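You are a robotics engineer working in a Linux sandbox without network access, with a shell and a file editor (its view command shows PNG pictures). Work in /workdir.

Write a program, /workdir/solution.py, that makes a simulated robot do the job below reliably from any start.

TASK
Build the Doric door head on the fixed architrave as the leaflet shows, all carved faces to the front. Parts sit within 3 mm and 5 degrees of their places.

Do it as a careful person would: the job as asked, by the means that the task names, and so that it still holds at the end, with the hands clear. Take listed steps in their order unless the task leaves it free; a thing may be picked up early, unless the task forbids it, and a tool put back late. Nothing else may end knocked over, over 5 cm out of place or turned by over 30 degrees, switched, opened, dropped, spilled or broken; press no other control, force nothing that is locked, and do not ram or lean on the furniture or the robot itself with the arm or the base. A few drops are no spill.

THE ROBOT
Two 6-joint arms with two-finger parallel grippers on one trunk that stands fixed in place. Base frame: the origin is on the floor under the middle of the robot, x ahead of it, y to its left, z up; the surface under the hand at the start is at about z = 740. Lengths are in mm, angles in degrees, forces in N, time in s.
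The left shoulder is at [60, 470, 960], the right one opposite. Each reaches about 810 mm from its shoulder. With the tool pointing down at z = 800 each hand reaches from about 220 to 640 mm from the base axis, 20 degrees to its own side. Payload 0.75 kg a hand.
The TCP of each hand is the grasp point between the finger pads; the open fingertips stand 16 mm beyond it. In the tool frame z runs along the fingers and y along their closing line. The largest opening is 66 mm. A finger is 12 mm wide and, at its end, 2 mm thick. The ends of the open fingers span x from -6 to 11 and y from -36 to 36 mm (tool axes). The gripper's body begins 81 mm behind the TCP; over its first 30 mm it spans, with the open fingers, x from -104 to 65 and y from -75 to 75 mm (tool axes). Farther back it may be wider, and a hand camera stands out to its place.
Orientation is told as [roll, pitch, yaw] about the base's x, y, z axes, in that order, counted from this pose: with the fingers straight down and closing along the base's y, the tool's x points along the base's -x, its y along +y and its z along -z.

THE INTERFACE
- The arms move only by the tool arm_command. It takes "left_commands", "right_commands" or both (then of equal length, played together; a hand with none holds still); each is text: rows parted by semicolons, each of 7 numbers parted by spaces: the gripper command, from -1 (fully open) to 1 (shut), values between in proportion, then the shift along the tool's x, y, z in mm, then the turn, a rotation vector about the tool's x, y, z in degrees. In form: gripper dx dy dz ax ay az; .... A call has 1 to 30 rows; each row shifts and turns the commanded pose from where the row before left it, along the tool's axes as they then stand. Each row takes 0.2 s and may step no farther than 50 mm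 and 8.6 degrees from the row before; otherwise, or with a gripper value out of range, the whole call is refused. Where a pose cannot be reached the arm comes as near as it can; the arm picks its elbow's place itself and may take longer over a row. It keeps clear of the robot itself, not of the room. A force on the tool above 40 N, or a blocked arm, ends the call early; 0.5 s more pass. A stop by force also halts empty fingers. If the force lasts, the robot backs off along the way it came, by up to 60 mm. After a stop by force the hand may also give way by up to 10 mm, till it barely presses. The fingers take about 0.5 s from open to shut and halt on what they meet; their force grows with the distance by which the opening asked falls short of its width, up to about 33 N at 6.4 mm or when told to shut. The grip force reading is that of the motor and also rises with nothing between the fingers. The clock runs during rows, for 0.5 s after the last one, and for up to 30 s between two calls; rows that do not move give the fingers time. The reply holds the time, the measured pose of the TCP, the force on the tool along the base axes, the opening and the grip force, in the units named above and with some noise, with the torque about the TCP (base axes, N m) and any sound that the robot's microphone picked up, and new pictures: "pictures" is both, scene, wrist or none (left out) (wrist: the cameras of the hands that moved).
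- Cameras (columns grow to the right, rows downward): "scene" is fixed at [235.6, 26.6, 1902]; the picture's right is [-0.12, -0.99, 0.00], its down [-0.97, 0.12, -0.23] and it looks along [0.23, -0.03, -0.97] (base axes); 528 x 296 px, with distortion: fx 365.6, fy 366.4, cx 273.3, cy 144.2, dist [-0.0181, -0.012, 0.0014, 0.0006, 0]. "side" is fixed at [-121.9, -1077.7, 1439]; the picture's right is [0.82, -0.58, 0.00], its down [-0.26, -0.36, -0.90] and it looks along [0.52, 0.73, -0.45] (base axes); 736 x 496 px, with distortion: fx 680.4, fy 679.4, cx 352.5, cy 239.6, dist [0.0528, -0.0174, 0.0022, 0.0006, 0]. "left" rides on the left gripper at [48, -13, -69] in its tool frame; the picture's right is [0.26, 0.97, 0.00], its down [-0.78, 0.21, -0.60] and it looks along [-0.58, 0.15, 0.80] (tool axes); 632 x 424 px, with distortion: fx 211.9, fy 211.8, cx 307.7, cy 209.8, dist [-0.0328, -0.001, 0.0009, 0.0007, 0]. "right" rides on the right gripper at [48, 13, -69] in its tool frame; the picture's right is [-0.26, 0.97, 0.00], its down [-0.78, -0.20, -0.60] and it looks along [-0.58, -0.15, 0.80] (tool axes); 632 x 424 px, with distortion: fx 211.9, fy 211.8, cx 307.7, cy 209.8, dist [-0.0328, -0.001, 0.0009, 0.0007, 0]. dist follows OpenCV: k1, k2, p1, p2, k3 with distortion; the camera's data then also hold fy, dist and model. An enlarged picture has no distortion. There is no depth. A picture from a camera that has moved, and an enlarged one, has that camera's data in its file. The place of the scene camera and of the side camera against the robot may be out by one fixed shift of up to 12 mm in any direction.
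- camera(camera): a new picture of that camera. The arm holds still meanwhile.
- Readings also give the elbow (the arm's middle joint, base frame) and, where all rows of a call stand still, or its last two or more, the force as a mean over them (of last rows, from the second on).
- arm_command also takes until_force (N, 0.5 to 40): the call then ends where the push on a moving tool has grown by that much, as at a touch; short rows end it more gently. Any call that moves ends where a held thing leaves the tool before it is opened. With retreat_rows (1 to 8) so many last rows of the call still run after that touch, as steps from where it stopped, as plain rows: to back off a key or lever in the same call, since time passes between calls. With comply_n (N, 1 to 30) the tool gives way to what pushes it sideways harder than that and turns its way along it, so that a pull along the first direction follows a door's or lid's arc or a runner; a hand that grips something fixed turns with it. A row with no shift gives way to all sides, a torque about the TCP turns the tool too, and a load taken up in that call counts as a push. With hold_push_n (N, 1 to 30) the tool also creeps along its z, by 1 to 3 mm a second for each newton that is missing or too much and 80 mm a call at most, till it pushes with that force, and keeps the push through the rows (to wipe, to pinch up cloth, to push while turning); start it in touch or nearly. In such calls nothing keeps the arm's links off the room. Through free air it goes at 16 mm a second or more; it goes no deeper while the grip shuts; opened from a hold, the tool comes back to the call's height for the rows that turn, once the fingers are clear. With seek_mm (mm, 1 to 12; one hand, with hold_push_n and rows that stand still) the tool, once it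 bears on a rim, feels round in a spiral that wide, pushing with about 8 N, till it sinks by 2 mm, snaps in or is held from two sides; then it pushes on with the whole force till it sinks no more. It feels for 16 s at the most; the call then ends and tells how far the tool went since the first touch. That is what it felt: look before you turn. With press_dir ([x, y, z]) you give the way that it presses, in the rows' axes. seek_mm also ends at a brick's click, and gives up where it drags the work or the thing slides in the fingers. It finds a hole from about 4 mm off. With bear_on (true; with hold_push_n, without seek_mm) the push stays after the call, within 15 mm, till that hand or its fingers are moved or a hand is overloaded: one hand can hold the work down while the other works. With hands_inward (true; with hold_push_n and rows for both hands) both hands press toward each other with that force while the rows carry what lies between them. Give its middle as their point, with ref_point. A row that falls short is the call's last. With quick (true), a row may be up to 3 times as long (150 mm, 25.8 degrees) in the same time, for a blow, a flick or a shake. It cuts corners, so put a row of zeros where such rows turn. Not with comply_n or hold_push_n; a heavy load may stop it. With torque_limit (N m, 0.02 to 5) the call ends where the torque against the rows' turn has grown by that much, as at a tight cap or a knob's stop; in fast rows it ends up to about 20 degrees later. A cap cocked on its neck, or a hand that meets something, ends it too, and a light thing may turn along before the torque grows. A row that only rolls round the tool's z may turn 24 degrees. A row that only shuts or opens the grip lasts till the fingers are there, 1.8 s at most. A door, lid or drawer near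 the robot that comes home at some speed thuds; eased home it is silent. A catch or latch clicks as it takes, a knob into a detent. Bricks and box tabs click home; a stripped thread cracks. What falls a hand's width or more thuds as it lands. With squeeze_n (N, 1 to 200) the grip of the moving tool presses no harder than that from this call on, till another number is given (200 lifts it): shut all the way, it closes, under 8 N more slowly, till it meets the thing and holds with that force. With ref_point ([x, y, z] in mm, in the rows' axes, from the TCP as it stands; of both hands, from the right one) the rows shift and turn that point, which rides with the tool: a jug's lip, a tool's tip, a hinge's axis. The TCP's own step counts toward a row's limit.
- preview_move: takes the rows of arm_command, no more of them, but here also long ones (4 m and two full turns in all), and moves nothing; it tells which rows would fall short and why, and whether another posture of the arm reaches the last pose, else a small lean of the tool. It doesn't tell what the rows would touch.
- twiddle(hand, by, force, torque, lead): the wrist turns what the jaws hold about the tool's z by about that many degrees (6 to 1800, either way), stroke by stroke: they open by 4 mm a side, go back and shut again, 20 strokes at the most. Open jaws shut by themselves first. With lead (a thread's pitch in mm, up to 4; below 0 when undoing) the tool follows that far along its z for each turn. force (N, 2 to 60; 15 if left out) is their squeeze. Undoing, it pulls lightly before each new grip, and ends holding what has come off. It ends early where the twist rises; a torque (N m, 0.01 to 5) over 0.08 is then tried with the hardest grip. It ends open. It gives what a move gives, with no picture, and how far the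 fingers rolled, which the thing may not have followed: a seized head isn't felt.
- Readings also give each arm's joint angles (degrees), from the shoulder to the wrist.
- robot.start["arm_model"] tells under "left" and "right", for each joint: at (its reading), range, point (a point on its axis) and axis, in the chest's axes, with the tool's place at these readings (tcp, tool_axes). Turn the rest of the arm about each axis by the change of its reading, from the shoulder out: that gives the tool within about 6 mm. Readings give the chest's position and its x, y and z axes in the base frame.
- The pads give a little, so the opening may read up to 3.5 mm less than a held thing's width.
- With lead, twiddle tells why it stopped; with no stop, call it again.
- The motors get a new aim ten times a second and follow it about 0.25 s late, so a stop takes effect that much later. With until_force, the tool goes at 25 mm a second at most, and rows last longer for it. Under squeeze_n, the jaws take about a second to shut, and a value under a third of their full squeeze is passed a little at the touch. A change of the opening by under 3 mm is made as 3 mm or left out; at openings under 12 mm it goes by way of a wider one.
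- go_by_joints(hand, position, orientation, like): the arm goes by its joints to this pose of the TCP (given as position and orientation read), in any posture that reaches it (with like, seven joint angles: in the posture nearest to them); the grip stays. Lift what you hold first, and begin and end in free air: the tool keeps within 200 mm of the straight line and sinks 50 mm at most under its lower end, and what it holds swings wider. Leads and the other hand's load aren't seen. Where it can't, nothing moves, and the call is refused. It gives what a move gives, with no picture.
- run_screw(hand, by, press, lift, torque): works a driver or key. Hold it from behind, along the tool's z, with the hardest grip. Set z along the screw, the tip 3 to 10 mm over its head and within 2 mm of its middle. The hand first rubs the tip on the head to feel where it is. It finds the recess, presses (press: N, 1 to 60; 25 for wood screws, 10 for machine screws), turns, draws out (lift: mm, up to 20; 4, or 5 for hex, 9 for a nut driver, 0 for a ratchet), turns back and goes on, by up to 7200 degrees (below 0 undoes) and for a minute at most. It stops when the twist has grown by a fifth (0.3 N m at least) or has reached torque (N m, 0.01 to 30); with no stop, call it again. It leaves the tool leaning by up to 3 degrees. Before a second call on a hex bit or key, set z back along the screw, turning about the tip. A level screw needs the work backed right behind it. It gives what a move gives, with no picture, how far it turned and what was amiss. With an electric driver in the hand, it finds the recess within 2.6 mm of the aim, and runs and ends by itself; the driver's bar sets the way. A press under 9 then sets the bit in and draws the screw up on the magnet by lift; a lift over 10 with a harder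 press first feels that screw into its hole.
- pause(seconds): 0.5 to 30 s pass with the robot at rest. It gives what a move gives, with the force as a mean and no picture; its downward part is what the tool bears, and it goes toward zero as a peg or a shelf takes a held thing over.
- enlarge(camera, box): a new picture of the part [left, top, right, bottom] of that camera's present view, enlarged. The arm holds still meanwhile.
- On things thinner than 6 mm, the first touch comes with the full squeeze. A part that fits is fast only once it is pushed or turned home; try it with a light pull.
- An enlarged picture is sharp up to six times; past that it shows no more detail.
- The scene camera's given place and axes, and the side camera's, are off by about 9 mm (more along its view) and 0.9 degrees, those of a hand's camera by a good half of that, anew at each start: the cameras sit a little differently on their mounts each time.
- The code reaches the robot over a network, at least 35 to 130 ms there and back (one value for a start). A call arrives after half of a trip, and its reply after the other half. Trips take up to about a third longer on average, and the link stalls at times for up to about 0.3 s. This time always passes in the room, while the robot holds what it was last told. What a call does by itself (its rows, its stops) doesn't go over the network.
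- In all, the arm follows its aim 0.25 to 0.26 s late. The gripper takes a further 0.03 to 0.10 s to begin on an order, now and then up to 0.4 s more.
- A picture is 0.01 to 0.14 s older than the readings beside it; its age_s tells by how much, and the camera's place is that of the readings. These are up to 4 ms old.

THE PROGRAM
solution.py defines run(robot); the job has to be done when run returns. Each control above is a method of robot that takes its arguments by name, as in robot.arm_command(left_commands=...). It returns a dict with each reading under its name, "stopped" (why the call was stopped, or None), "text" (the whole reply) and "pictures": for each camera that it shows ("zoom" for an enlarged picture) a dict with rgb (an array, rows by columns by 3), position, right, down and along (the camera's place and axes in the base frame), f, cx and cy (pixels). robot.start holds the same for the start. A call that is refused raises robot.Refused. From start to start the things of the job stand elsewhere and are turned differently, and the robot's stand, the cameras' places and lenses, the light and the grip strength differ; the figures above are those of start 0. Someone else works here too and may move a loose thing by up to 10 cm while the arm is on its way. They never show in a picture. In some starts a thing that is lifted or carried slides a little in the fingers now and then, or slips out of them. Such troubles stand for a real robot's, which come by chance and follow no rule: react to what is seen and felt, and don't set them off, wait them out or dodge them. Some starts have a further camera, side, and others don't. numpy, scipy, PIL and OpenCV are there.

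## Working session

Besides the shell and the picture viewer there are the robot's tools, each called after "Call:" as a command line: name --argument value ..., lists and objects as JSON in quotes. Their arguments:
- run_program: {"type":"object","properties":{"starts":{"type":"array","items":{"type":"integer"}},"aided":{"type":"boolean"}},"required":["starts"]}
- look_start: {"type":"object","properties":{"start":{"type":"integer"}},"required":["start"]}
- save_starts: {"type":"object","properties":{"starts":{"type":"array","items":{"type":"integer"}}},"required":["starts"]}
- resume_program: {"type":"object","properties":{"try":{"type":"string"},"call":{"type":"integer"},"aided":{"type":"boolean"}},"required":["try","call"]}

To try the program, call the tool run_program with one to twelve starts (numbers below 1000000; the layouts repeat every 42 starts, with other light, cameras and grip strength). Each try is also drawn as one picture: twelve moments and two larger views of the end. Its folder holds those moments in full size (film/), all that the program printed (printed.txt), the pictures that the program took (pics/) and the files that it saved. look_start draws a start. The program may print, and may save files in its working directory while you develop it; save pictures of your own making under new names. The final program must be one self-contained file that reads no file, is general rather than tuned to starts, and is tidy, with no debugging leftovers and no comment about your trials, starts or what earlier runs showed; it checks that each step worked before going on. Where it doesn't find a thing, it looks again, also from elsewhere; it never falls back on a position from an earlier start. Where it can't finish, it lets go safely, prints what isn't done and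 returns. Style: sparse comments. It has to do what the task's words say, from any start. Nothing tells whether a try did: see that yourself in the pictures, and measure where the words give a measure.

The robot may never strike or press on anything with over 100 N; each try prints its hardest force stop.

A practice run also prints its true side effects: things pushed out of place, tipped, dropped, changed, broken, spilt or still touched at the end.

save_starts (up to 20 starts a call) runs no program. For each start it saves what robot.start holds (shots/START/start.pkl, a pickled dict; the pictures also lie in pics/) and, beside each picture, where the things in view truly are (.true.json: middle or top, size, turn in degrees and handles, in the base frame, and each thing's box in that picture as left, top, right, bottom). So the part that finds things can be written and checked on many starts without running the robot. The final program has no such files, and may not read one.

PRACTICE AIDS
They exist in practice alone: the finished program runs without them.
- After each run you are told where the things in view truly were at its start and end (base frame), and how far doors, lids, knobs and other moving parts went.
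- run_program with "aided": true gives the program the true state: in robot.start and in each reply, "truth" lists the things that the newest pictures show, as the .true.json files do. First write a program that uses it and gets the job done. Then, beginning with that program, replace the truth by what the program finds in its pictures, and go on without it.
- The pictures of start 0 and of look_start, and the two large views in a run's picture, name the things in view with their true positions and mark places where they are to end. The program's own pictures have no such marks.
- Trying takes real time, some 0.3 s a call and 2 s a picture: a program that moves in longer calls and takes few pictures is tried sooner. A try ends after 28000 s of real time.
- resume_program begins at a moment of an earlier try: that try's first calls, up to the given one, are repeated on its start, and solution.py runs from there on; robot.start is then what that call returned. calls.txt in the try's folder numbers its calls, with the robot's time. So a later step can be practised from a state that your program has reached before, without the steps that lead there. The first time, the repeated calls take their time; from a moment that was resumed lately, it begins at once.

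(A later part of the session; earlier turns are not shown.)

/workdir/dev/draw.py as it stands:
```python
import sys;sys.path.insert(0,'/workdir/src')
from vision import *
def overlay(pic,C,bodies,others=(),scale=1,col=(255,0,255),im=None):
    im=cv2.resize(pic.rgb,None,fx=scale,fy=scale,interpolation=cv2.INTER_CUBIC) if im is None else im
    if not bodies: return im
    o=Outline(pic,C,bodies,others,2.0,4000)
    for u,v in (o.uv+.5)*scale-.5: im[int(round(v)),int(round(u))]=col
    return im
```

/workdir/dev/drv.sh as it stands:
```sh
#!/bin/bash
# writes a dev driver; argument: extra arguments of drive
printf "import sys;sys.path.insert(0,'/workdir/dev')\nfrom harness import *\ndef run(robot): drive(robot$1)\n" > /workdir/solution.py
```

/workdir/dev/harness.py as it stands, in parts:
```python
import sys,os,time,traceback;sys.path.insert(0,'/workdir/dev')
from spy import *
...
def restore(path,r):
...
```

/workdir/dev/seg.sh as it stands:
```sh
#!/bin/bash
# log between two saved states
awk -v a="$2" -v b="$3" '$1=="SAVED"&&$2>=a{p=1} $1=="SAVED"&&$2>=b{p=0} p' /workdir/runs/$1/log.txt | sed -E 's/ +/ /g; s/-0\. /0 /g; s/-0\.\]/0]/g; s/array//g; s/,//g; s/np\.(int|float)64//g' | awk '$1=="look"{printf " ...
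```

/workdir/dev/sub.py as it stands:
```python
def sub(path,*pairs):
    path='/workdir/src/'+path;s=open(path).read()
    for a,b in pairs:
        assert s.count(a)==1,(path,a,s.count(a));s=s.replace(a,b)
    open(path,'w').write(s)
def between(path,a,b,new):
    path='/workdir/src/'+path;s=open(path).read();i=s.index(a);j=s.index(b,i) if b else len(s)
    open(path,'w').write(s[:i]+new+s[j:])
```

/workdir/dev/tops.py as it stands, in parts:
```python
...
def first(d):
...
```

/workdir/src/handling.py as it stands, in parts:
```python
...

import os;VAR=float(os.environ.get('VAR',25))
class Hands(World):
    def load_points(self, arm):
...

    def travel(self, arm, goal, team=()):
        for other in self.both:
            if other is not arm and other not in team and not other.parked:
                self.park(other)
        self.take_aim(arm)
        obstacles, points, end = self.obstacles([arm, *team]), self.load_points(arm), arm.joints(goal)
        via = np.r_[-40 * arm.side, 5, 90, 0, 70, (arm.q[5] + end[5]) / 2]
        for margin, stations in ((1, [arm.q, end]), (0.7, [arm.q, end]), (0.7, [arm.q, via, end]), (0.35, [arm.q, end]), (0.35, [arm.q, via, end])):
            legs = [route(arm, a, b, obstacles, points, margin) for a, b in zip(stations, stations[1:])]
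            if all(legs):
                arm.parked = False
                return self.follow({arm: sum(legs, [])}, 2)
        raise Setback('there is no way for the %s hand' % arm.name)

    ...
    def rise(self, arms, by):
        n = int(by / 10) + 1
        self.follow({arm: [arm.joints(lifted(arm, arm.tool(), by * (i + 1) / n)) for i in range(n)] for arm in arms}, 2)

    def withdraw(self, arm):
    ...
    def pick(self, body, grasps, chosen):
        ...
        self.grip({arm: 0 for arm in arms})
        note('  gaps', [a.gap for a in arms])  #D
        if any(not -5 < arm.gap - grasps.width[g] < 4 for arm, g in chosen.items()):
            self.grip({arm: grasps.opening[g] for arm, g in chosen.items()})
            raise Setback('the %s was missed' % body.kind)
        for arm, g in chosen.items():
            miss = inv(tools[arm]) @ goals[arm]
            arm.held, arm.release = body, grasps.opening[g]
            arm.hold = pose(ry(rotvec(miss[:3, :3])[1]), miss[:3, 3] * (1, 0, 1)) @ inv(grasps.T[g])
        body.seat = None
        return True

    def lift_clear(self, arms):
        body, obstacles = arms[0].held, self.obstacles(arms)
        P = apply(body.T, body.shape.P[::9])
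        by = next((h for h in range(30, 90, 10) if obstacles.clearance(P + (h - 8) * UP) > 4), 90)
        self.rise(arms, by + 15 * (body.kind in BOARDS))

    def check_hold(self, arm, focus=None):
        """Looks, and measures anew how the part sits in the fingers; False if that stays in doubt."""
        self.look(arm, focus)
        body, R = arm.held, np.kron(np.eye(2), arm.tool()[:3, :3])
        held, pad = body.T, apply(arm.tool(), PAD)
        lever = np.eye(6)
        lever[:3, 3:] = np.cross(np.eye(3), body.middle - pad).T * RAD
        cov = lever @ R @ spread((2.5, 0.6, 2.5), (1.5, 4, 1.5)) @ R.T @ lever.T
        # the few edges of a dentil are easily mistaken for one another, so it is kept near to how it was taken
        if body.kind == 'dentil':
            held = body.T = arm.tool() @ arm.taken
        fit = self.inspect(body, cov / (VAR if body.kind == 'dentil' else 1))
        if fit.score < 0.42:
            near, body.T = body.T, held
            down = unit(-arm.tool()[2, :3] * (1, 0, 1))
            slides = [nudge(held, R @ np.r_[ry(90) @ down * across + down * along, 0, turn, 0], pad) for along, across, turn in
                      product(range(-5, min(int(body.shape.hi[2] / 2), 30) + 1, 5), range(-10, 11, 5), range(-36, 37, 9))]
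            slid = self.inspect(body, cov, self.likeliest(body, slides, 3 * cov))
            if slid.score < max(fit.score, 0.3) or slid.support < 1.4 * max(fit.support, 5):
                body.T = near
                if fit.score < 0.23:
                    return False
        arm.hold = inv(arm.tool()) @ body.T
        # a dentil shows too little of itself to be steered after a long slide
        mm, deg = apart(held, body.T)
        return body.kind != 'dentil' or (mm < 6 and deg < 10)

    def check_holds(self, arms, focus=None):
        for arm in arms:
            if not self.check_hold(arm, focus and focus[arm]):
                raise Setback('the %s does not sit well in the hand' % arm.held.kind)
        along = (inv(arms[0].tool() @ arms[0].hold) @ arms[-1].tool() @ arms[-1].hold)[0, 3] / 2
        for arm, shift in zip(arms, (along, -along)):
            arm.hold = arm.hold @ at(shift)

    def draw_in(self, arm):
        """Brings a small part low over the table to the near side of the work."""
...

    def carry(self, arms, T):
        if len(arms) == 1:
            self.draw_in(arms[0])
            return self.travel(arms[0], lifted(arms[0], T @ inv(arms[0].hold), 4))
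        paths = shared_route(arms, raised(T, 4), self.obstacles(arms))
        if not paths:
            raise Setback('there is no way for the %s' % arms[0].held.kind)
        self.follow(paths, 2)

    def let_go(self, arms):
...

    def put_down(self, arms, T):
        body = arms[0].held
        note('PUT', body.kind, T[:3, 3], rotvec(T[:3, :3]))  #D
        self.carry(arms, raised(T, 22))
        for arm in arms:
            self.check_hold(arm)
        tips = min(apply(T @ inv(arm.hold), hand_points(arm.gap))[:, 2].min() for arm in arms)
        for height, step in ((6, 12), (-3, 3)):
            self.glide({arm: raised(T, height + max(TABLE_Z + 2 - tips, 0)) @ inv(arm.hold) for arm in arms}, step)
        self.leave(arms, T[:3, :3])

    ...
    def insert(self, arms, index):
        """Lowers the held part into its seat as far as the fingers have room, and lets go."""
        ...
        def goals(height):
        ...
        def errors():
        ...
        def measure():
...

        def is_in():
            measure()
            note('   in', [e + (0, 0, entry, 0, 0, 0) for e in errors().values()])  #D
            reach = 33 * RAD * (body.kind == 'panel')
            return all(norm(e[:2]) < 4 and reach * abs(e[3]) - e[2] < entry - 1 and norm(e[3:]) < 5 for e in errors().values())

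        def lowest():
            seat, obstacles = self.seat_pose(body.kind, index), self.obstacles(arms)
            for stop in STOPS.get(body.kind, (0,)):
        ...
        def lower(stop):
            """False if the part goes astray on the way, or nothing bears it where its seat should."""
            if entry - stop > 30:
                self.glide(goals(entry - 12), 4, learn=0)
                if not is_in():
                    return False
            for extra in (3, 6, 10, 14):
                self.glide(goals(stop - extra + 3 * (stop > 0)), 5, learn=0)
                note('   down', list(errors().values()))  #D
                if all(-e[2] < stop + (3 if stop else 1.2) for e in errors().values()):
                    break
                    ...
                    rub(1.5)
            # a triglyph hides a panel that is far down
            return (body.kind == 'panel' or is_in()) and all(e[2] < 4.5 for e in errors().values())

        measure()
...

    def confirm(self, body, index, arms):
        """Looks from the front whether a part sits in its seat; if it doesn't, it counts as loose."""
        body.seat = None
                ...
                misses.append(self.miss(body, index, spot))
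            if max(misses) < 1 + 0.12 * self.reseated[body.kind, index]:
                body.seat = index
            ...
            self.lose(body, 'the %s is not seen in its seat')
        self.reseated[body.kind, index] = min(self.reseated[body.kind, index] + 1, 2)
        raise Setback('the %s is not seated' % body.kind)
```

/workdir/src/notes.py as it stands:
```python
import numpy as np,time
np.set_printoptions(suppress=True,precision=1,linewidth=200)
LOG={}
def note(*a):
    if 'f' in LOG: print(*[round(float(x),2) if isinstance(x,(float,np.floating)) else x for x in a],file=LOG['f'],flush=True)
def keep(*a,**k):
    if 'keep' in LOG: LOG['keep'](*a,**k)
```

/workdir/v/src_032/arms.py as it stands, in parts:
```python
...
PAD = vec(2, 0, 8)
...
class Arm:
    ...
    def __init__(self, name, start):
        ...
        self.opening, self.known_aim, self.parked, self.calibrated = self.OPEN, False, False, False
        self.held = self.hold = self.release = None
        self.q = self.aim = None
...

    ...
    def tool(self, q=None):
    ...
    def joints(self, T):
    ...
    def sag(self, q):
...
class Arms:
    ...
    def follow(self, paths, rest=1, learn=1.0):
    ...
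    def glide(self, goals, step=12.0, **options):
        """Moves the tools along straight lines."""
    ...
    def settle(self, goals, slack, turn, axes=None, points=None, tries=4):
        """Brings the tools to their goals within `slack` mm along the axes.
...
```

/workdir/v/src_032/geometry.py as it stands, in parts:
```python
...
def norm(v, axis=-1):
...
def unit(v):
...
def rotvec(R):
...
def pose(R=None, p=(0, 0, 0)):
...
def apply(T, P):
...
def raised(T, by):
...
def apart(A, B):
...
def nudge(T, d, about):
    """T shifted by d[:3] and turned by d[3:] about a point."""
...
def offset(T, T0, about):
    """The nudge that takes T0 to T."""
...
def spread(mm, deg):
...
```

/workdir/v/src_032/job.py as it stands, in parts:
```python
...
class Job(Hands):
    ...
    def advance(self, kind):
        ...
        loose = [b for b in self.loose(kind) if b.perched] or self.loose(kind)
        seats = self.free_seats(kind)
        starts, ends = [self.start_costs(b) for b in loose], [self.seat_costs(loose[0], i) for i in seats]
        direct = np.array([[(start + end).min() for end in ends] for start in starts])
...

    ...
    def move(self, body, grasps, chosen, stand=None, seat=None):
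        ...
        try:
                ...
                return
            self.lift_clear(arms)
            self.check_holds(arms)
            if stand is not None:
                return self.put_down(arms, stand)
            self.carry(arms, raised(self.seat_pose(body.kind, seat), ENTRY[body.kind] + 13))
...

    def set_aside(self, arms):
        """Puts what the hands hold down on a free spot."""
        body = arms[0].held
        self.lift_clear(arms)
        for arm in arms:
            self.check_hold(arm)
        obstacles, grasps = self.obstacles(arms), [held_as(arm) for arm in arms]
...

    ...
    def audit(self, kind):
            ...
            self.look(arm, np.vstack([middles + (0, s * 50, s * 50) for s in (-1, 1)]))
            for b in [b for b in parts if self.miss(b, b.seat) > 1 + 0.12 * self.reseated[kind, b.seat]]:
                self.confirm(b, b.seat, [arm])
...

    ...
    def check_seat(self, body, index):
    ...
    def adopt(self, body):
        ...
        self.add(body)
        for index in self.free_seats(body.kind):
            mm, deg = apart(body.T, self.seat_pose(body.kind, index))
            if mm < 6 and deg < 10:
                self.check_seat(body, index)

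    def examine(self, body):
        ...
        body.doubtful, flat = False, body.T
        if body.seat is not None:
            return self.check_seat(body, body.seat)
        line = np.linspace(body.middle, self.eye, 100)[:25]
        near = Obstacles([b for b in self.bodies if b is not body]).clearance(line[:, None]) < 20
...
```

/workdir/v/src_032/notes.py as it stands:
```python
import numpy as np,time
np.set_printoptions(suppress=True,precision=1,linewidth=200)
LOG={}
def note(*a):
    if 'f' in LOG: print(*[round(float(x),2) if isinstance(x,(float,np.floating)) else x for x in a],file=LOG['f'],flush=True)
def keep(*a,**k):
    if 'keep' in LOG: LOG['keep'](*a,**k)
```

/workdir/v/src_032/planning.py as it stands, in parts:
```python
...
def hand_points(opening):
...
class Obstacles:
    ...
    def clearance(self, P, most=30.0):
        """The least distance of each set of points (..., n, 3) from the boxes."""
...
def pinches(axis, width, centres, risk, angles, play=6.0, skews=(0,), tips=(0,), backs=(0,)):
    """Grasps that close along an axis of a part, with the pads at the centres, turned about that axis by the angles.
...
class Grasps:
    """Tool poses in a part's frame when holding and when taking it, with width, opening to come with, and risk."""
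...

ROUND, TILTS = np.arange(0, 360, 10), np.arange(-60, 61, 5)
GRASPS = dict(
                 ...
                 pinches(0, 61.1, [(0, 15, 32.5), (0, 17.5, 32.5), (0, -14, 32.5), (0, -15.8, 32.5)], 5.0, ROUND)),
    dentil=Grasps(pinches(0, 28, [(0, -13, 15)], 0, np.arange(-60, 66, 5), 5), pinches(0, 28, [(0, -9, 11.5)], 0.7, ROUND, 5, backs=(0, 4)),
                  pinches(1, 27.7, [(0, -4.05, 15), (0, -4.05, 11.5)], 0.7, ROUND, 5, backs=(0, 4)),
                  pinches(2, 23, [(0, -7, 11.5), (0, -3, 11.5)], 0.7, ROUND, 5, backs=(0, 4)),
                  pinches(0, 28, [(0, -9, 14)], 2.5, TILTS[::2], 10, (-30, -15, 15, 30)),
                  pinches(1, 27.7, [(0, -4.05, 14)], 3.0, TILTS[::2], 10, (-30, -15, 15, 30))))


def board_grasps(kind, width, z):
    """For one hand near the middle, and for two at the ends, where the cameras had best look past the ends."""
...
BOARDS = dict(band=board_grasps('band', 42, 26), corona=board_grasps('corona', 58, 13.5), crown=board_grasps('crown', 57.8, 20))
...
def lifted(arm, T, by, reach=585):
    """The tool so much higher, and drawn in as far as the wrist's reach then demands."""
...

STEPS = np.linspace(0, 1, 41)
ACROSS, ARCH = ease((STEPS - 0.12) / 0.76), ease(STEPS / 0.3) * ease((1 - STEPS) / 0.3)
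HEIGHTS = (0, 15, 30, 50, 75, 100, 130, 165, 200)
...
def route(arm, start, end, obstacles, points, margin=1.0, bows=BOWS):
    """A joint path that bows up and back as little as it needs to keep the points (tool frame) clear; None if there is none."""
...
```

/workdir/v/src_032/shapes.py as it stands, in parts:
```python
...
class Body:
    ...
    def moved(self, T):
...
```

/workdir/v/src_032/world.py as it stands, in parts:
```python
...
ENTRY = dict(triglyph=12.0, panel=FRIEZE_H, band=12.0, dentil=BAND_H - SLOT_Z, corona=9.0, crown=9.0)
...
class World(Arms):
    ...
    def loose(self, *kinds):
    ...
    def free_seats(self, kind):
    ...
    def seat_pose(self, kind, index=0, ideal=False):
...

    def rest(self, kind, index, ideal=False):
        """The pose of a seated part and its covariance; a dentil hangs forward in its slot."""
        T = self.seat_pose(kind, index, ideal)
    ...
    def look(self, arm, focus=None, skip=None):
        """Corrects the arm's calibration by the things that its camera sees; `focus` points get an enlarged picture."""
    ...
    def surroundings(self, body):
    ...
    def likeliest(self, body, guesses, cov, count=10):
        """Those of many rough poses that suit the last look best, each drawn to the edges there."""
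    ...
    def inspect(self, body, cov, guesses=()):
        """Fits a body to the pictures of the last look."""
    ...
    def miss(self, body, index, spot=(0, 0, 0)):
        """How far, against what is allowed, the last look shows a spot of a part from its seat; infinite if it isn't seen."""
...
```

```bash
cd /workdir; cat dev/harness.py; cat > /tmp/e1.py <<'EOF'
import sys;sys.path.insert(0,'/workdir/dev')
from sub import *
sub('arms.py',("self.held = self.hold = self.release = None","self.held = self.hold = self.taken = self.release = None"))
sub('handling.py',
("import os;VAR=float(os.environ.get('VAR',25))\n",""),
("""    def travel(self, arm, goal, team=()):
""","""    def travel(self, arm, goal, team=(), rise=0):
"""),
("""        via = np.r_[-40 * arm.side, 5, 90, 0, 70, (arm.q[5] + end[5]) / 2]
        for margin, stations in ((1, [arm.q, end]), (0.7, [arm.q, end]), (0.7, [arm.q, via, end]), (0.35, [arm.q, end]), (0.35, [arm.q, via, end])):
            legs = [route(arm, a, b, obstacles, points, margin) for a, b in zip(stations, stations[1:])]
            if all(legs):
                arm.parked = False
                return self.follow({arm: sum(legs, [])}, 2)
""","""        first = ascent(arm, rise) if rise else []
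        start = first[-1] if rise else arm.q
        plain, wide = [start, end], [start, np.r_[-40 * arm.side, 5, 90, 0, 70, (start[5] + end[5]) / 2], end]
        for margin, stations in ((1, plain), (0.7, plain), (0.7, wide), (0.35, plain), (0.35, wide)):
            legs = [route(arm, a, b, obstacles, points, margin) for a, b in zip(stations, stations[1:])]
            if all(legs):
                arm.parked = False
                return self.follow({arm: sum(legs, first)}, 2)
"""),
("""        n = int(by / 10) + 1
        self.follow({arm: [arm.joints(lifted(arm, arm.tool(), by * (i + 1) / n)) for i in range(n)] for arm in arms}, 2)
""","""        self.follow({arm: ascent(arm, by) for arm in arms}, 2)
"""),
("""            arm.hold = pose(ry(rotvec(miss[:3, :3])[1]), miss[:3, 3] * (1, 0, 1)) @ inv(grasps.T[g])
""","""            arm.hold = arm.taken = pose(ry(rotvec(miss[:3, :3])[1]), miss[:3, 3] * (1, 0, 1)) @ inv(grasps.T[g])
"""),
("""    def lift_clear(self, arms):
        body, obstacles = arms[0].held, self.obstacles(arms)
        P = apply(body.T, body.shape.P[::9])
        by = next((h for h in range(30, 90, 10) if obstacles.clearance(P + (h - 8) * UP) > 4), 90)
        self.rise(arms, by + 15 * (body.kind in BOARDS))
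""","""    def headroom(self, arms):
        \"\"\"How far the held part has to rise to be clear of its surroundings.\"\"\"
        body, obstacles = arms[0].held, self.obstacles(arms)
        P = apply(body.T, body.shape.P[::9])
        return next((h for h in range(30, 90, 10) if obstacles.clearance(P + (h - 8) * UP) > 4), 90) + 15 * (body.kind in BOARDS)
"""),
("""    def carry(self, arms, T):
        if len(arms) == 1:
            self.draw_in(arms[0])
            return self.travel(arms[0], lifted(arms[0], T @ inv(arms[0].hold), 4))
""","""    def carry(self, arms, T, rise=0):
        if len(arms) == 1:
            self.draw_in(arms[0])
            return self.travel(arms[0], lifted(arms[0], T @ inv(arms[0].hold), 4), rise=rise)
"""),
("""    def put_down(self, arms, T):
""","""    def put_down(self, arms, T, rise=0):
"""),
("self.carry(arms, raised(T, 22))","self.carry(arms, raised(T, 22), rise)"),
("""        def is_in():
            measure()
""","""        def is_in():
            if body.kind == 'dentil':
                # too little of it shows in its slot, so the depth that the hand gets to has to tell
                self.glide(goals(entry - 12), 4, learn=0)
                note('   in', [e + (0, 0, entry, 0, 0, 0) for e in errors().values()])  #D
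                return all(-e[2] < entry - 4.5 for e in errors().values())
            measure()
"""),
("""            # a triglyph hides a panel that is far down
            return (body.kind == 'panel' or is_in()) and all(e[2] < 4.5 for e in errors().values())
""","""            hidden = body.kind in ('panel', 'dentil')
            return (hidden or is_in()) and all(e[2] < 4.5 for e in errors().values())
"""),
("if max(misses) < 1 + 0.12 * self.reseated[body.kind, index]:","if max(misses) < self.tolerance(body.kind, index):"),
("self.reseated[body.kind, index] = min(self.reseated[body.kind, index] + 1, 2)","self.reseated[body.kind, index] += 1"),
("""    def confirm(self, body, index, arms):
""","""    def press(self, body, index):
        \"\"\"Pushes a part that sticks on the way into its seat home with the shut fingers; False if they have no room.\"\"\"
        seat, poses = self.seat_pose(body.kind, index), PRESSES[body.kind]
        obstacles, low = self.obstacles(self.both, body), body.moved(seat)
        height = max(body.T[2, 3] - seat[2, 3], 0)
        costs = np.array([poses.costs(arm, low, obstacles, height + 20) for arm in self.both])
        if np.isinf(costs.min()):
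            return False
        side, g = np.unravel_index(costs.argmin(), costs.shape)
        arm, end = self.both[side], seat @ poses.T[g]
        note('PRESS', body.kind, index, height, arm.name, costs.min(), end[:3, 2])  #D
        arm.opening = 0
        self.travel(arm, raised(end, height + 20))
        self.look(arm, skip=body)
        self.glide({arm: raised(end, height + 3)}, 6)
        if self.settle({arm: raised(end, height + 3)}, (1.2, 1.2, 2.5), 2, np.eye(3)) < 3:
            self.glide({arm: raised(end, -14)}, 4, learn=0)
            note('   pressed', offset(end, arm.tool(), apply(arm.tool(), PAD)))  #D
        arm.bias = np.zeros(6)
        self.rise([arm], height + 25)
        return True

    def tolerance(self, kind, index):
        return 1 + 0.12 * min(self.reseated[kind, index], 2)

    def confirm(self, body, index, arms):
"""))
between('handling.py',"        body, R = arm.held, np.kron(np.eye(2), arm.tool()[:3, :3])\n","    def check_holds(","""        body, R, pad = arm.held, np.kron(np.eye(2), arm.tool()[:3, :3]), apply(arm.tool(), PAD)
        # the few edges of a dentil are easily mistaken for one another, so it is sought near to how it was taken
        tiny = body.kind == 'dentil'
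        held = body.T = arm.tool() @ (arm.taken if tiny else arm.hold)
        lever = np.eye(6)
        lever[:3, 3:] = np.cross(np.eye(3), body.middle - pad).T * RAD
        cov = lever @ R @ spread((2.5, 0.6, 2.5), (1.5, 4, 1.5)) @ R.T @ lever.T
        fit = self.inspect(body, cov / 6 if tiny else cov)
        if fit.score < (0.29 if tiny else 0.42):
            near, body.T = body.T, held
            down = unit(-arm.tool()[2, :3] * (1, 0, 1))
            slides = [nudge(held, R @ np.r_[ry(90) @ down * across + down * along, 0, turn, 0], pad) for along, across, turn in
                      product(range(-5, min(int(body.shape.hi[2] / 2), 30) + 1, 5), range(-10, 11, 5), range(-36, 37, 9))]
            slid = self.inspect(body, cov, self.likeliest(body, slides, 3 * cov))
            if slid.score > max(fit.score, 0.3) and slid.support > 1.4 * max(fit.support, 5):
                arm.taken = inv(arm.tool()) @ body.T
            else:
                body.T = near
                if fit.score < 0.23:
                    return False
        arm.hold = inv(arm.tool()) @ body.T
        mm, deg = apart(held, body.T)
        return not tiny or (mm < 6 and deg < 10)

""")
sub('planning.py',
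("""def board_grasps(""","""# shut fingertips just over a spot on the top of a part
PRESSES = {kind: Grasps([(T, T, 0, 0, 0) for axis in (0, 1) for _, T, *_ in pinches(axis, 0, [spot], 0, range(-30, 31, 10), backs=(13,))])
           for kind, spot in dict(triglyph=(0, 0, 78), panel=(0, 3, 65), dentil=(0, 2, 23)).items()}


def board_grasps("""),
("""STEPS = np.linspace(0, 1, 41)
""","""def ascent(arm, by):
    n = int(by / 10) + 1
    return [arm.joints(lifted(arm, arm.tool(), by * (i + 1) / n)) for i in range(n)]


STEPS = np.linspace(0, 1, 41)
"""))
sub('world.py',
("""    def rest(self, kind, index, ideal=False):
""","""    def entered(self, body):
        \"\"\"The free seat that a part has gone some way into, or None.\"\"\"
        for index in self.free_seats(body.kind):
            off = apply(body.T, body.shape.corners) - apply(self.seat_pose(body.kind, index), body.shape.corners)
            if norm(off[:, :2]).max() < 6 and -6 < off[:, 2].mean() < 0.8 * ENTRY[body.kind]:
                return index
        return None

    def rest(self, kind, index, ideal=False):
"""))
sub('job.py',
("""        seats = self.free_seats(kind)
        starts, ends""","""        for body in loose:
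            index = self.entered(body)
            if index is not None and self.reseated[kind, index] % 3 and self.press(body, index):
                return self.check_seat(body, index)
        seats = self.free_seats(kind)
        starts, ends"""),
("""            self.lift_clear(arms)
            self.check_holds(arms)
            if stand is not None:
""","""            if body.kind in BOARDS and len(arms) == 1:
                # a stretched arm that comes to rest under this load is hard to start again
                arms[0].bias = arms[0].bias + arms[0].sag(arms[0].q)
                return self.put_down(arms, stand, self.headroom(arms) + 10)
            self.rise(arms, self.headroom(arms))
            self.check_holds(arms)
            if stand is not None:
"""),
("""        \"\"\"Puts what the hands hold down on a free spot.\"\"\"
        body = arms[0].held
        self.lift_clear(arms)
        for arm in arms:
""","""        \"\"\"Puts what the hands hold down on a free spot, unless it has gone into a seat.\"\"\"
        body = arms[0].held
        if self.entered(body) is not None:
            body.doubtful = True
            return self.let_go(arms)
        for arm in arms:
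            arm.bias = np.zeros(6)
        self.rise(arms, self.headroom(arms))
        for arm in arms:
"""),
("self.miss(b, b.seat) > 1 + 0.12 * self.reseated[kind, b.seat]]","self.miss(b, b.seat) > self.tolerance(kind, b.seat)]"),
("""        for index in self.free_seats(body.kind):
            mm, deg = apart(body.T, self.seat_pose(body.kind, index))
            if mm < 6 and deg < 10:
                self.check_seat(body, index)
""","""        index = self.entered(body)
        if index is not None:
            self.check_seat(body, index)
"""),
("""        if body.seat is not None:
            return self.check_seat(body, body.seat)
""","""        index = self.entered(body) if body.seat is None else body.seat
        if index is not None:
            return self.check_seat(body, index)
"""))
EOF
python /tmp/e1.py; grep -n "lift_clear" src/*.py dev/*.py; cd src; python -c "import job"
```

```text
import sys,os,time,traceback;sys.path.insert(0,'/workdir/dev')
from spy import *
import notes
from job import *
from draw import overlay
class Stop(Exception): pass
def start(robot,spy=True,base=0,until=None,limit=99):
    r=Spy(robot) if spy else robot;notes.LOG['f']=open('log.txt','w');n=[0];f=open('seen.pkl','wb')
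    def keep(tag,pics,C=None,bodies=None,extra=None):
        if tag=='state':
            save(pics,r,base)
            if until and until(pics): raise Stop
            return
        if tag=='setback':
            note('SETBACK',r.n+base,str(pics).replace('a move was stopped: stopped ','')[:110]);n[0]+=1
            if not isinstance(pics,Setback): note(traceback.format_exc())
            if n[0]>=limit: raise Stop
            return
        if tag=='survey': cv2.imwrite('survey%d.jpg'%r.n,overlay(pics,C,bodies)[...,::-1]);return
        d=dict(tag=tag,n=r.n,k=len(pics),C=C,bodies=[(b.kind,b.T.copy(),b.seat) for b in bodies])
        if tag=='look': d.update(arm=extra.name,tool=extra.tool(),gap=extra.gap,q=extra.q,x=extra.x,held=bodies.index(extra.held) if extra.held else None);notes.note('   #',r.n)
        pickle.dump(d,f);f.flush()
    notes.LOG['keep']=keep
    return r
def save(J,r,base=0):
    J.robot=None;s=J.__dict__.pop('sight',None);pickle.dump(J,open('state%d.pkl'%(r.n+base),'wb'));J.robot=r;J.sight=s;note('SAVED',r.n+base,'t',r.t,'real',r.real,'cpu',time.process_time())
def restore(path,r):
    J=pickle.load(open(path,'rb'));J.robot=r
    for b in J.bodies: b.shape=SHAPES[b.kind];b.__dict__.setdefault('doubtful',False)
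    if 'eye' not in J.__dict__:
        first=pickle.load(open(os.path.dirname(path)+'/calls.pkl','rb'))[2]
        if 'scene' in first['pictures']: J.eye=vec(*first['pictures']['scene']['position'])
    for k,v in Job(R0).__dict__.items(): J.__dict__.setdefault(k,v)
    for a in J.both: a.calibrated=True
    return J
class R0: start=pickle.load(open('/workdir/shots/0/start.pkl','rb'))
def drive(robot,state=None,limit=14,until=None,before=None):
    base=int(state.split('state')[-1][:-4]) if state else 0;r=start(robot,True,base,until,limit)
    J=restore('/workdir/runs/'+state,r) if state else Job(r)
    try:
        if before: before(J)
        J.work();J.finish();note('DONE',J.undone())
    except Stop: note('DONE stopped')
    except Exception: note(traceback.format_exc())
    save(J,r,base)
def dropper(p,seed=0,kinds=None,lo=0.1):
    "practice only: lets carried parts fall, to exercise the recovery"
    def before(J):
        import random
        R=random.Random(seed+int(abs(J.robot.start['left_position'][0])*10));cls=type(J);carry=cls.carry;follow=cls.follow;S={}
        def my_carry(self,arms,T):
            S['on']=arms if R.random()<p and (not kinds or arms[0].held.kind in kinds) else None
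            try: return carry(self,arms,T)
            finally: S['on']=None
        def my_follow(self,paths,rest=1,learn=1.0):
            arms=S.get('on')
            if not arms or rest!=2 or arms[0] not in paths: return follow(self,paths,rest,learn)
            S['on']=None;n=len(paths[arms[0]]);k=max(1,int(R.uniform(lo,1.05)*n));arm=R.choice(arms)
            follow(self,{a:P[:k] for a,P in paths.items()},0)
            body=arm.held;note('DROPPED',body.kind,body.middle,k,n)
            held={a:a.held for a in self.both}
            for a in self.both: a.held=None
            self.grip({arm:66},3);self.grip({arm:0},1)
            for a in self.both: a.held=held[a]
            raise Setback('test drop')
        cls.carry=my_carry;cls.follow=my_follow
    return before
```

```bash
cd /workdir; sed -i 's/def my_carry(self,arms,T):/def my_carry(self,arms,T,rise=0):/; s/try: return carry(self,arms,T)/try: return carry(self,arms,T,rise)/' dev/harness.py; ls runs/032_start27/state*.pkl | tr '\n' ' '; bash dev/seg.sh 032_start27 664 760 | head -80
```

```text
runs/032_start27/state106.pkl runs/032_start27/state138.pkl runs/032_start27/state174.pkl runs/032_start27/state190.pkl runs/032_start27/state221.pkl runs/032_start27/state276.pkl runs/032_start27/state308.pkl runs/032_start27/state327.pkl runs/032_start27/state365.pkl runs/032_start27/state373.pkl runs/032_start27/state410.pkl runs/032_start27/state45.pkl runs/032_start27/state453.pkl runs/032_start27/state484.pkl runs/032_start27/state517.pkl runs/032_start27/state545.pkl runs/032_start27/state576.pkl runs/032_start27/state603.pkl runs/032_start27/state61.pkl runs/032_start27/state63.pkl runs/032_start27/state636.pkl runs/032_start27/state664.pkl runs/032_start27/state717.pkl runs/032_start27/state750.pkl runs/032_start27/state758.pkl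 runs/032_start27/state78.pkl runs/032_start27/state781.pkl runs/032_start27/state827.pkl runs/032_start27/state848.pkl runs/032_start27/state906.pkl SAVED 664 t 945.4 real 703.31 cpu 99.44
PLAN dentil 3 3.7 15.23 1.56 2.14 False
PICK dentil [502.5 -36.9 751.5] [('l' (45) (28.0) ([ 0. -13. 15.]) ([ 0.7 -0.2 -0.6]))]
L1.11/0.53 #667  refit dentil 0.56 132 [ 0.1 0.1 -0.3 0 0 -0.8]
 settle l [-0.1 1.9 -1.8 0.2 0.1 0.5] 1.16
 settle l [-1.1 0. -1.4 -0.1 0. 0.2] 0.89
 gaps [27.0]
L0.56/0.54 #672  refit dentil 0.62 59 [ 0.3 0.4 -0.2 2.1 6.7 -0.1]
L0.99/0.49 #675  refit dentil 0.39 58 [ 0.2 0. 0.1 0. 0.1 -0.1]
 refit dentil 0.5 173 [ 1.3 0.4 -0.2 0.2 -1.8 0.3]
INSERT dentil 3 0
 settle l [ 1. 0.7 0.6 -0.4 0. 0 ] 1.02
 settle l [ 0.2 -0.4 0.9 -0.4 0. 0 ] 0.4
L0.37/0.49 #679  refit dentil 0.46 54 [-0.9 -0.1 0.4 -0.4 1. 0. ]
 refit dentil 0.42 199 [-0.2 0 0. 0.3 1. -0.2]
 refit dentil 0.5 56 [ 0.5 -0.1 -1.8 -0.7 9.7 0.1]
 refit dentil 0.56 201 [-0.7 0.1 1.6 0.7 -8.9 0.3]
 settle l [ 0.6 -0.3 0.5 -0.3 -0.8 -0.4] 1.3
 settle l [-0.4 0 -0.5 -0.1 -0.5 -0.5] 0.79
 feel l [-0.4 0 -4.5 -0.1 -0.5 -0.5]
 feel l [-0.3 -0.5 3.3 -0.4 -0.1 0.2]
L0.34/0.47 #683  refit dentil 0.47 55 [-1.1 -0.3 0.2 -0.1 1.1 -0.2]
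 refit dentil 0.43 204 [-1.1 0.1 -0.2 0.2 2.1 -0.5]
 in [([ 2.6 -0.2 4.2 -0.5 -3.4 0.9])]
 down [([ 0.4 0.6 -8.5 0.8 0.6 -0.2])]
 down [([-0.1 1.  -8.3 1.  0.7 -0.2])]
 rub [([ 1.4 1.8 14.9 1.3 0.4 0 ])]
 down [([0  1.7 -7.6 1.3 1.  -0.4])]
 rub [([ 1.4 1.9 15.7 1.3 0.7 -0.3])]
 down [([-0.2 2.  -6.6 1.1 1.3 -0.7])]
 rub [([ 1.3 2.  16.6 1.1 1.2 -0.6])]
L0.6/0.52 #692  refit dentil 0.44 56 [ 1.1 0.3 -0.1 0. -0.7 -0.2]
 refit dentil 0.41 202 [-1.1 -0.2 0.2 -0.3 -0.1 -0.2]
 refit dentil 0.48 56 [ 3.1 0.4 -2.5 -0.3 9.1 -0.6]
 refit dentil 0.54 201 [ -0.6 0.5 2.3 0. -11.9 0.7]
 in [([-1.7 0.6 16.8 1.3 3.9 -0.9])]
L0.44/0.43 #696  refit dentil 0.21 131 [ 0.4 -0.5 0. 0 0.3 0.2]
 refit dentil 0.44 128 [ 0.1 -0.6 7.6 -1.2 -1.6 0. ]
 MISS dentil 3 0.21 1.79 [ 0.4 -0.5 0. 0 0.3 0.2] 0.44 31.03 [ 0.4 -0.8 7.8 -1.2 -1.6 0. ]
L1.07/0.44 #699  refit dentil 0.14 60 [0 -0.4 0. 0. 0 0.1]
 refit dentil 0.44 54 [ 0. -0.6 7.1 -1.3 -2.1 -0.1]
 refit dentil 0.4 178 [ 0.1 0.1 0.5 0.1 -2.7 -0.1]
 MISS dentil 3 0.14 -3.49 [ 0. 0. 0 0. 0. 0.] 0.4 34.76 [ 1. -0.7 8. -1.2 -4.8 -0.2]
L0.82/0.44 #702  refit dentil 0.22 43 [ 0.1 -0.2 0.1 0 0.1 0.1]
 refit dentil 0.2 154 [ 0. -0.2 0.1 0 -0.3 0.1]
 refit dentil 0.39 45 [ 0.7 -0.6 5.9 -0.2 0. 0.3]
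 refit dentil 0.4 159 [-0.1 0.2 1.2 -0.9 -3.5 0. ]
 MISS dentil 3 0.2 0.42 [ 0.1 -0.4 0.1 0 -0.2 0.2] 0.4 32.49 [ 1.3 -0.6 7.4 -1.2 -3.5 0.3]
SETBACK 702 the dentil is not seated
 stays band 0 0.8 233.0
 stays dentil 4 0.52 34.0
 stays dentil 0 0.6 39.0
 stays dentil 1 0.61 38.0
 stays dentil 5 0.51 33.0
 stays dentil 2 0.59 36.0
 stays dentil 6 0.51 37.0
 stays dentil 7 0.51 38.0
 still corona 0.71 0.05 0.11
 still crown 0.64 0.08 0.06
SAVED 717 t 1009.1 real 771.01 cpu 106.94
PLAN dentil 3 5.26 16.95 2.24 3.02 False
PICK dentil [556.6 25.3 895.6] [('l' (50) (28.0) ([ 0. -13. 15.]) ([ 1.  0.  -0.3]))]
L1.24/0.52 #720  refit dentil 0.49 103 [-1.1 -0.1 -0.8 -0.2 -2.4 0 ]
 settle l [-1.2 -0.1 0.4 0.2 0 -0.3] 0.7
 gaps [27.0]
L0.74/0.21 #724  refit dentil 0.61 107 [-0.3 -0.8 0.6 0.3 0.6 -0.8]
L0.99/0.24 #727  refit dentil 0.62 106 [ 0.1 -0.1 -0.1 0.1 0. 0.1]
 refit dentil 0.62 443 [-0.3 -0.2 0.2 0. 0.3 0.1]
INSERT dentil 3 0
 settle l [ 1.4 1. -7. 0.8 0.4 0 ] 2.33
 settle l [-0.1 -1. -1. 0.4 0.1 -0.1] 0.95
L0.99/0.27 #731  refit dentil 0.6 106 [ 0.8 0.1 0.8 0 -0.2 0.2]
 refit dentil 0.61 442 [-0.3 -0.1 0.2 -0.1 0.2 -0.1]
 settle l [-1.9 -2.4 -3.4 0.6 0.3 -0.1] 4.77
 settle l [-3. -2.6 -1.5 0.2 0.4 0.1] 6.06
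 settle l [-2.4 -2.5 -0.7 0.2 0.3 0 ] 5.02
 settle l [-1.7 -2.8 0.4 0.1 0.1 0 ] 5.65
 feel l [-1.7 -2.8 -3.6 0.1 0.1 0 ]
 feel l [-1.4 -1.6 -1.7 0.3 0. 0.2]
 feel l [-0.8 -0.6 -0.8 0.1 0.1 0.2]
```

```bash
cd /workdir; python - <<'EOF'
import sys;sys.path.insert(0,'/workdir/dev')
from sub import *
sub('planning.py',("""    dentil=Grasps(pinches(0, 28, [(0, -13, 15)], 0, np.arange(-60, 66, 5), 5), pinches(0, 28, [(0, -9, 11.5)], 0.7, ROUND, 5, backs=(0, 4)),
""","""    dentil=Grasps(pinches(0, 28, [(0, -13, 15)], 0, range(-60, 26, 5), 5), pinches(0, 28, [(0, -14.5, 15.5)], 0, range(30, 66, 5), 5),
                  pinches(0, 28, [(0, -9, 11.5)], 0.7, ROUND, 5, backs=(0, 4)),
"""))
EOF
bash dev/drv.sh ",'032_start27/state717.pkl',limit=3,until=lambda J:not J.undone()['dentil']"
```

```text
(no output)
```

Call:
resume_program --try "032_start27" --call 717

```text
start 27: the program ran to its end; ended at 1042 s after 26 calls; force stops 1, the hardest at 40 N; side effects: none; picture: runs/039_start27/film.png
truly, at the start (base frame, mm): grooved triglyph middle [326.0, -206.0, 779.0], turned -56.0 degrees; grooved triglyph middle [357.0, -357.0, 779.0], turned -108.0 degrees; grooved triglyph middle [500.0, -311.0, 779.0], turned -128.0 degrees; grooved triglyph middle [510.0, -449.0, 779.0], turned -57.0 degrees; rosette panel middle [610.0, -327.0, 773.0], turned -91.0 degrees; rosette panel middle [621.0, -448.0, 773.0], turned -92.0 degrees; rosette panel middle [705.0, -401.0, 773.0], turned -103.0 degrees; slotted dentil band middle [718.0, 225.0, 762.0], turned -3.0 degrees; dovetailed dentil middle [366.0, 171.0, 751.0], turned -89.0 degrees; dovetailed dentil middle [385.0, 111.0, 751.0], turned -106.0 degrees; dovetailed dentil middle [383.0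, 33.0, 751.0], turned -96.0 degrees; dovetailed dentil middle [402.0, -45.0, 751.0], turned -76.0 degrees; dovetailed dentil middle [490.0, -57.0, 751.0], turned -108.0 degrees; dovetailed dentil middle [507.0, -155.0, 751.0], turned -51.0 degrees; dovetailed dentil middle [404.0, -174.0, 751.0], turned -74.0 degrees; dovetailed dentil middle [451.0, -117.0, 751.0], turned -71.0 degrees
truly, at the end (base frame, mm): grooved triglyph middle [570.0, 151.0, 837.0], turned -90.0 degrees; grooved triglyph middle [570.0, 37.0, 837.0], turned -90.0 degrees; grooved triglyph middle [570.0, -77.0, 837.0], turned -90.0 degrees; grooved triglyph middle [570.0, -191.0, 837.0], turned -90.0 degrees; rosette panel middle [570.0, -133.0, 831.0], turned -90.0 degrees; rosette panel middle [570.0, -20.0, 831.0], turned -90.0 degrees; rosette panel middle [570.0, 94.0, 831.0], turned -90.0 degrees; slotted dentil band middle [569.0, -20.0, 886.0], turned -90.0 degrees; dovetailed dentil middle [543.0, 155.0, 888.0], turned -90.0 degrees; dovetailed dentil middle [543.0, 105.0, 888.0], turned -90.0 degrees; dovetailed dentil middle [543.0, 55.0, 888.0], turned -90.0 degrees; dovetailed dentil middle [543.0, -45.0, 888.0], turned -90.0 degrees; dovetailed dentil middle [543.0, 5.0, 888.0], turned -90.0 degrees; dovetailed dentil middle [543.0, -195.0, 888.0], turned -90.0 degrees; dovetailed dentil middle [543.0, -145.0, 888.0], turned -90.0 degrees; dovetailed dentil middle [543.0, -95.0, 888.0], turned -90.0 degrees
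```

```bash
cd /workdir; cat runs/039_start27/log.txt | cut -c1-170 | head -60
```

```text
SAVED 717 t 0 real 0 cpu 1.34
PLAN dentil 3 3.53 15.43 1.81 1.71 False
PICK dentil [556.6  25.3 895.6] [('l', np.int64(45), np.float64(28.0), array([  0. , -14.5,  15.5]), array([ 0.8, -0. , -0.5]))]
  look l blur 1.18 score 0.44 1022 [ 0.   0.3  0.1 -0.  -0.   0. ] []
   # 3
  refit dentil 0.49 134 [-0.7  0.1  0.1 -0.2 -1.6 -0.4]
   settle l [-0.6  0.5  0.4 -0.  -0.  -0.2] 0.41
  gaps [27.0]
  look l blur 0.65 score 0.26 1254 [ 0.4 -0.3  0.  -0.1 -0.1 -0.1] ['b5', 'd3', 'd2', 'd4', 'd4', 'd3']
   # 7
  refit dentil 0.35 70 [-0.6  0.1  1.6  0.1  0.3  0. ]
  look l blur 0.84 score 0.22 2512 [ 0.1 -0.1 -1.   0.1 -0.1 -0.1] ['b9', 'd4', 'd2', 'd9', 'd7', 'd7']
   # 10
  refit dentil 0.35 70 [ 0.3  0.   1.5  0.  -1.5  0. ]
  refit dentil 0.44 236 [-0.2  0.1 -0.1  0.3  1.2  0.1]
INSERT dentil 3 0
   settle l [-0.  -0.4  0.1  0.3 -0.2 -0.5] 0.49
  look l blur 0.84 score 0.23 2100 [-0.1 -0.4  2.  -0.3  0.   0.1] ['b5', 'd5', 'd3', 'd5', 'd7', 'd5']
   # 13
  refit dentil 0.39 70 [-0.9  0.1  2.   0.1 -0.3  0. ]
  refit dentil 0.49 283 [ 0.7  0.2 -0.4  0.3 -0.3  0.1]
   settle l [ 0.1 -0.6 -0.9  0.2  0.1 -0.6] 1.14
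   settle l [-0.2 -0.7 -0.7 -0.1 -0.  -0.2] 1.49
   settle l [-0.3 -0.8 -0.6 -0.2 -0.  -0.2] 1.52
   settle l [-0.2 -0.2 -0.7 -0.2  0.1 -0.1] 0.49
   feel l [-0.2 -0.2 -4.7 -0.2  0.1 -0.1]
   feel l [-1.   0.6 -2.7  0.2  0.4 -0. ]
   feel l [ 0.4  0.1  0.1  0.1 -0.1 -0.1]
   feel l [ 0.6  0.5  0.4 -0.2 -0.1  0.2]
   feel l [-0.1  0.6  3.   0.   0.3  0.3]
   in [array([ 0.1,  0.1, 10.1,  0. ,  0.2, -0.1])]
   down [array([-0.4, -0.3, -0.8,  0. ,  0.4, -0.1])]
  look l blur 0.87 score 0.49 1253 [-0.1  0.   0.2  0.   0.  -0. ] []
   # 26
  refit dentil 0.43 121 [ 0.1  0.2  0.   0.1 -0.1 -0.2]
  refit dentil 0.44 121 [-0.2  0.1  0.3  0.5 -0.4 -0.6]
  MISS dentil 3 0.43 27.92 [ 0.1  0.2  0.   0.1 -0.1 -0.2] 0.44 28.72 [-0.1  0.2  0.4  0.5 -0.4 -0.6]
SAVED 743 t 1041.6 real 33.91 cpu 3.24
DONE stopped
SAVED 743 t 1041.6 real 33.91 cpu 3.24
```

```bash
cd /workdir; cat > /tmp/t.py <<'EOF'
import sys;sys.path.insert(0,'/workdir/dev')
from harness import *
J=restore('/workdir/runs/032_start27/state717.pkl',None)
b=J.loose('dentil')[0];print(J.entered(b),J.reseated)
seat=J.seat_pose('dentil',3);P=PRESSES['dentil']
ob=J.obstacles(J.both,b)
for a in J.both:
    print(P.costs(a,b.moved(seat),ob,28))
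    q=a.joints(seat@P.T);print(q)
EOF
python /tmp/t.py
```

```text
3 Counter({('dentil', 3): 1})
[inf inf inf inf inf inf inf inf inf inf inf inf inf inf inf inf inf inf inf inf inf inf inf inf inf inf inf inf]
[[ -38.    68.8   11.5  -20.5  122.1  132.8]
 [ -37.9   68.9   11.5  -20.4  122.   -46.9]
 [ -39.7   67.2   11.5  -13.2  116.   134.5]
 [ -39.5   67.3   11.5  -13.2  115.9  -45.3]
 [ -41.7   66.    11.5   -6.2  109.6  135.2]
 [ -41.5   66.1   11.5   -6.2  109.5  -44.6]
 [ -43.8   65.3   11.5    0.9  103.   135. ]
 [ -43.6   65.3   11.5    0.9  102.9  -44.8]
 [ -46.2   65.    11.5    8.1   96.2  133.9]
 [ -45.9   65.    11.5    8.1   96.2  -45.8]
 [ -48.6   65.4   11.5   15.7   89.3  131.9]
 [ -48.4   65.4   11.5   15.6   89.3  -47.8]
 [ -51.1   66.5   11.5   23.9   82.4  128.8]
 [ -50.9   66.3   11.5   23.8   82.5  -50.9]
 [ -36.2   66.3   11.5  -23.2   83.7   51.2]
 [ -36.    66.5   11.5  -23.2   83.6 -128.5]
 [ -38.8   65.4   11.5  -14.7   90.    48.1]
 [ -38.6   65.4   11.5  -14.7   90.  -131.6]
 [ -41.4   65.1   11.5   -6.7   96.5   46.1]
 [ -41.1   65.1   11.5   -6.7   96.5 -133.7]
 [ -43.8   65.3   11.5    0.9  102.9   45. ]
 [ -43.6   65.3   11.5    0.9  103.  -134.8]
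 [ -46.1   66.1   11.5    8.2  109.2   44.8]
 [ -45.9   66.    11.5    8.3  109.3 -135. ]
 [ -48.1   67.4   11.5   15.6  115.3   45.5]
 [ -47.9   67.2   11.5   15.7  115.4 -134.3]
 [ -49.9   69.    11.5   23.2  121.1   47. ]
 [ -49.7   68.8   11.5   23.3  121.2 -132.7]]
[inf inf inf inf inf inf inf inf inf inf inf inf inf inf inf inf inf inf inf inf inf inf inf inf inf inf inf inf]
[[  38.5   69.    11.4   20.7  123.2 -137.3]
 [  38.3   69.1   11.4   20.6  123.1   42.5]
 [  40.2   67.4   11.4   13.3  117.2 -138.9]
 [  40.    67.6   11.4   13.3  117.1   40.8]
 [  42.1   66.3   11.4    6.2  110.8 -139.6]
 [  41.9   66.4   11.4    6.2  110.7   40.1]
 [  44.2   65.5   11.4   -0.8  104.2 -139.5]
 [  44.    65.6   11.4   -0.8  104.1   40.3]
 [  46.6   65.3   11.4   -8.1   97.4 -138.4]
 [  46.3   65.3   11.4   -8.1   97.4   41.3]
 [  49.    65.7   11.4  -15.8   90.6 -136.4]
 [  48.7   65.7   11.4  -15.7   90.6   43.3]
 [  51.4   66.8   11.4  -24.    83.8 -133.3]
 [  51.2   66.6   11.4  -23.9   83.8   46.4]
 [  50.    69.    11.4  -23.1  122.5  128.1]
 [  50.1   69.2   11.4  -23.   122.4  -51.6]
 [  48.2   67.5   11.4  -15.6  116.7  129.8]
 [  48.4   67.6   11.4  -15.5  116.6  -50. ]
 [  46.2   66.3   11.4   -8.2  110.6  130.5]
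 [  46.5   66.4   11.4   -8.2  110.5  -49.3]
 [  44.    65.5   11.4   -0.8  104.2  130.3]
 [  44.2   65.6   11.4   -0.8  104.1  -49.5]
 [  41.6   65.3   11.4    6.7   97.7  129.2]
 [  41.9   65.3   11.4    6.7   97.7  -50.6]
 [  39.1   65.7   11.4   14.6   91.1  127.2]
 [  39.3   65.6   11.4   14.6   91.1  -52.6]
 [  36.6   66.7   11.4   23.1   84.7  124.1]
 [  36.8   66.6   11.4   23.    84.7  -55.6]]
```

```bash
cd /workdir; python - <<'EOF'
import sys;sys.path.insert(0,'/workdir/dev')
from sub import *
between('planning.py',"# shut fingertips just over a spot","def board_grasps(","""PRESSES = dict(triglyph=presses(0, 0, 78), panel=presses(0, 3, 65), dentil=presses(0, 1, 23))


""")
sub('planning.py',("""ROUND, TILTS = ""","""def presses(x, y, z):
    \"\"\"Poses of the shut fingers with their lowest edge 4 mm over a spot on a part.\"\"\"
    rows = []
    for heading, tilt, roll in product((-30, 0, 30), range(0, 61, 10), range(0, 360, 90)):
        R = rz(heading) @ rx(tilt) @ rz(roll) @ DOWN
        P = hand_points(0) @ R.T
        T = pose(R, vec(x, y, z + 4) - P[P[:, 2] < P[:, 2].min() + 0.5].mean(0))
        rows.append((T, T, 0, 0, abs(heading) / 60))
    return Grasps(rows)


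ROUND, TILTS = """),("""(-30, -15, 15, 30))))


PRESSES""","""(-30, -15, 15, 30))))
PRESSES"""))
EOF
sed -i '$d' /tmp/t.py; python /tmp/t.py
```

```text
3 Counter({('dentil', 3): 1})
[inf inf inf inf inf inf inf inf inf inf inf inf 5.3 8.3 4.8 6.5 2.1 2.1 2.2 2.8 inf 2.3 inf inf inf 9.6 inf inf inf inf inf inf inf inf inf inf inf inf inf inf inf inf inf inf 8.1 inf 6.4 7.5 inf
 2.7 inf inf inf inf inf inf inf inf inf inf inf inf inf inf inf inf inf inf inf inf inf inf inf inf inf inf inf inf inf inf inf inf inf inf]
[inf inf inf inf inf inf inf inf inf inf inf inf inf inf inf inf inf inf inf inf inf inf inf inf inf inf inf inf inf inf inf inf inf inf inf inf inf inf inf inf inf inf inf inf inf inf inf inf inf
 4.6 inf inf inf inf inf inf inf inf inf inf inf inf inf inf inf inf inf inf inf inf inf inf 2.2 2.6 2.3 3.1 inf 2.3 inf inf inf inf inf inf]
```

Call:
resume_program --try "032_start27" --call 717

```text
start 27: the program ran to its end; ended at 1028 s after 10 calls; force stops 0; side effects: none; picture: runs/040_start27/film.png
truly, at the start (base frame, mm): grooved triglyph middle [326.0, -206.0, 779.0], turned -56.0 degrees; grooved triglyph middle [357.0, -357.0, 779.0], turned -108.0 degrees; grooved triglyph middle [500.0, -311.0, 779.0], turned -128.0 degrees; grooved triglyph middle [510.0, -449.0, 779.0], turned -57.0 degrees; rosette panel middle [610.0, -327.0, 773.0], turned -91.0 degrees; rosette panel middle [621.0, -448.0, 773.0], turned -92.0 degrees; rosette panel middle [705.0, -401.0, 773.0], turned -103.0 degrees; slotted dentil band middle [718.0, 225.0, 762.0], turned -3.0 degrees; dovetailed dentil middle [366.0, 171.0, 751.0], turned -89.0 degrees; dovetailed dentil middle [385.0, 111.0, 751.0], turned -106.0 degrees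; dovetailed dentil middle [383.0, 33.0, 751.0], turned -96.0 degrees; dovetailed dentil middle [402.0, -45.0, 751.0], turned -76.0 degrees; dovetailed dentil middle [490.0, -57.0, 751.0], turned -108.0 degrees; dovetailed dentil middle [507.0, -155.0, 751.0], turned -51.0 degrees; dovetailed dentil middle [404.0, -174.0, 751.0], turned -74.0 degrees; dovetailed dentil middle [451.0, -117.0, 751.0], turned -71.0 degrees
truly, at the end (base frame, mm): grooved triglyph middle [570.0, 151.0, 837.0], turned -90.0 degrees; grooved triglyph middle [570.0, 37.0, 837.0], turned -90.0 degrees; grooved triglyph middle [570.0, -77.0, 837.0], turned -90.0 degrees; grooved triglyph middle [570.0, -191.0, 837.0], turned -90.0 degrees; rosette panel middle [571.0, -134.0, 831.0], turned -90.0 degrees; rosette panel middle [571.0, -20.0, 831.0], turned -90.0 degrees; rosette panel middle [571.0, 94.0, 831.0], turned -90.0 degrees; slotted dentil band middle [570.0, -21.0, 886.0], turned -90.0 degrees; dovetailed dentil middle [544.0, 154.0, 888.0], turned -90.0 degrees; dovetailed dentil middle [544.0, 104.0, 888.0], turned -90.0 degrees; dovetailed dentil middle [544.0, 54.0, 888.0], turned -90.0 degrees; dovetailed dentil middle [544.0, -46.0, 888.0], turned -90.0 degrees; dovetailed dentil middle [544.0, 4.0, 888.0], turned -90.0 degrees; dovetailed dentil middle [544.0, -196.0, 888.0], turned -90.0 degrees; dovetailed dentil middle [544.0, -146.0, 888.0], turned -90.0 degrees; dovetailed dentil middle [544.0, -96.0, 888.0], turned -90.0 degrees
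```

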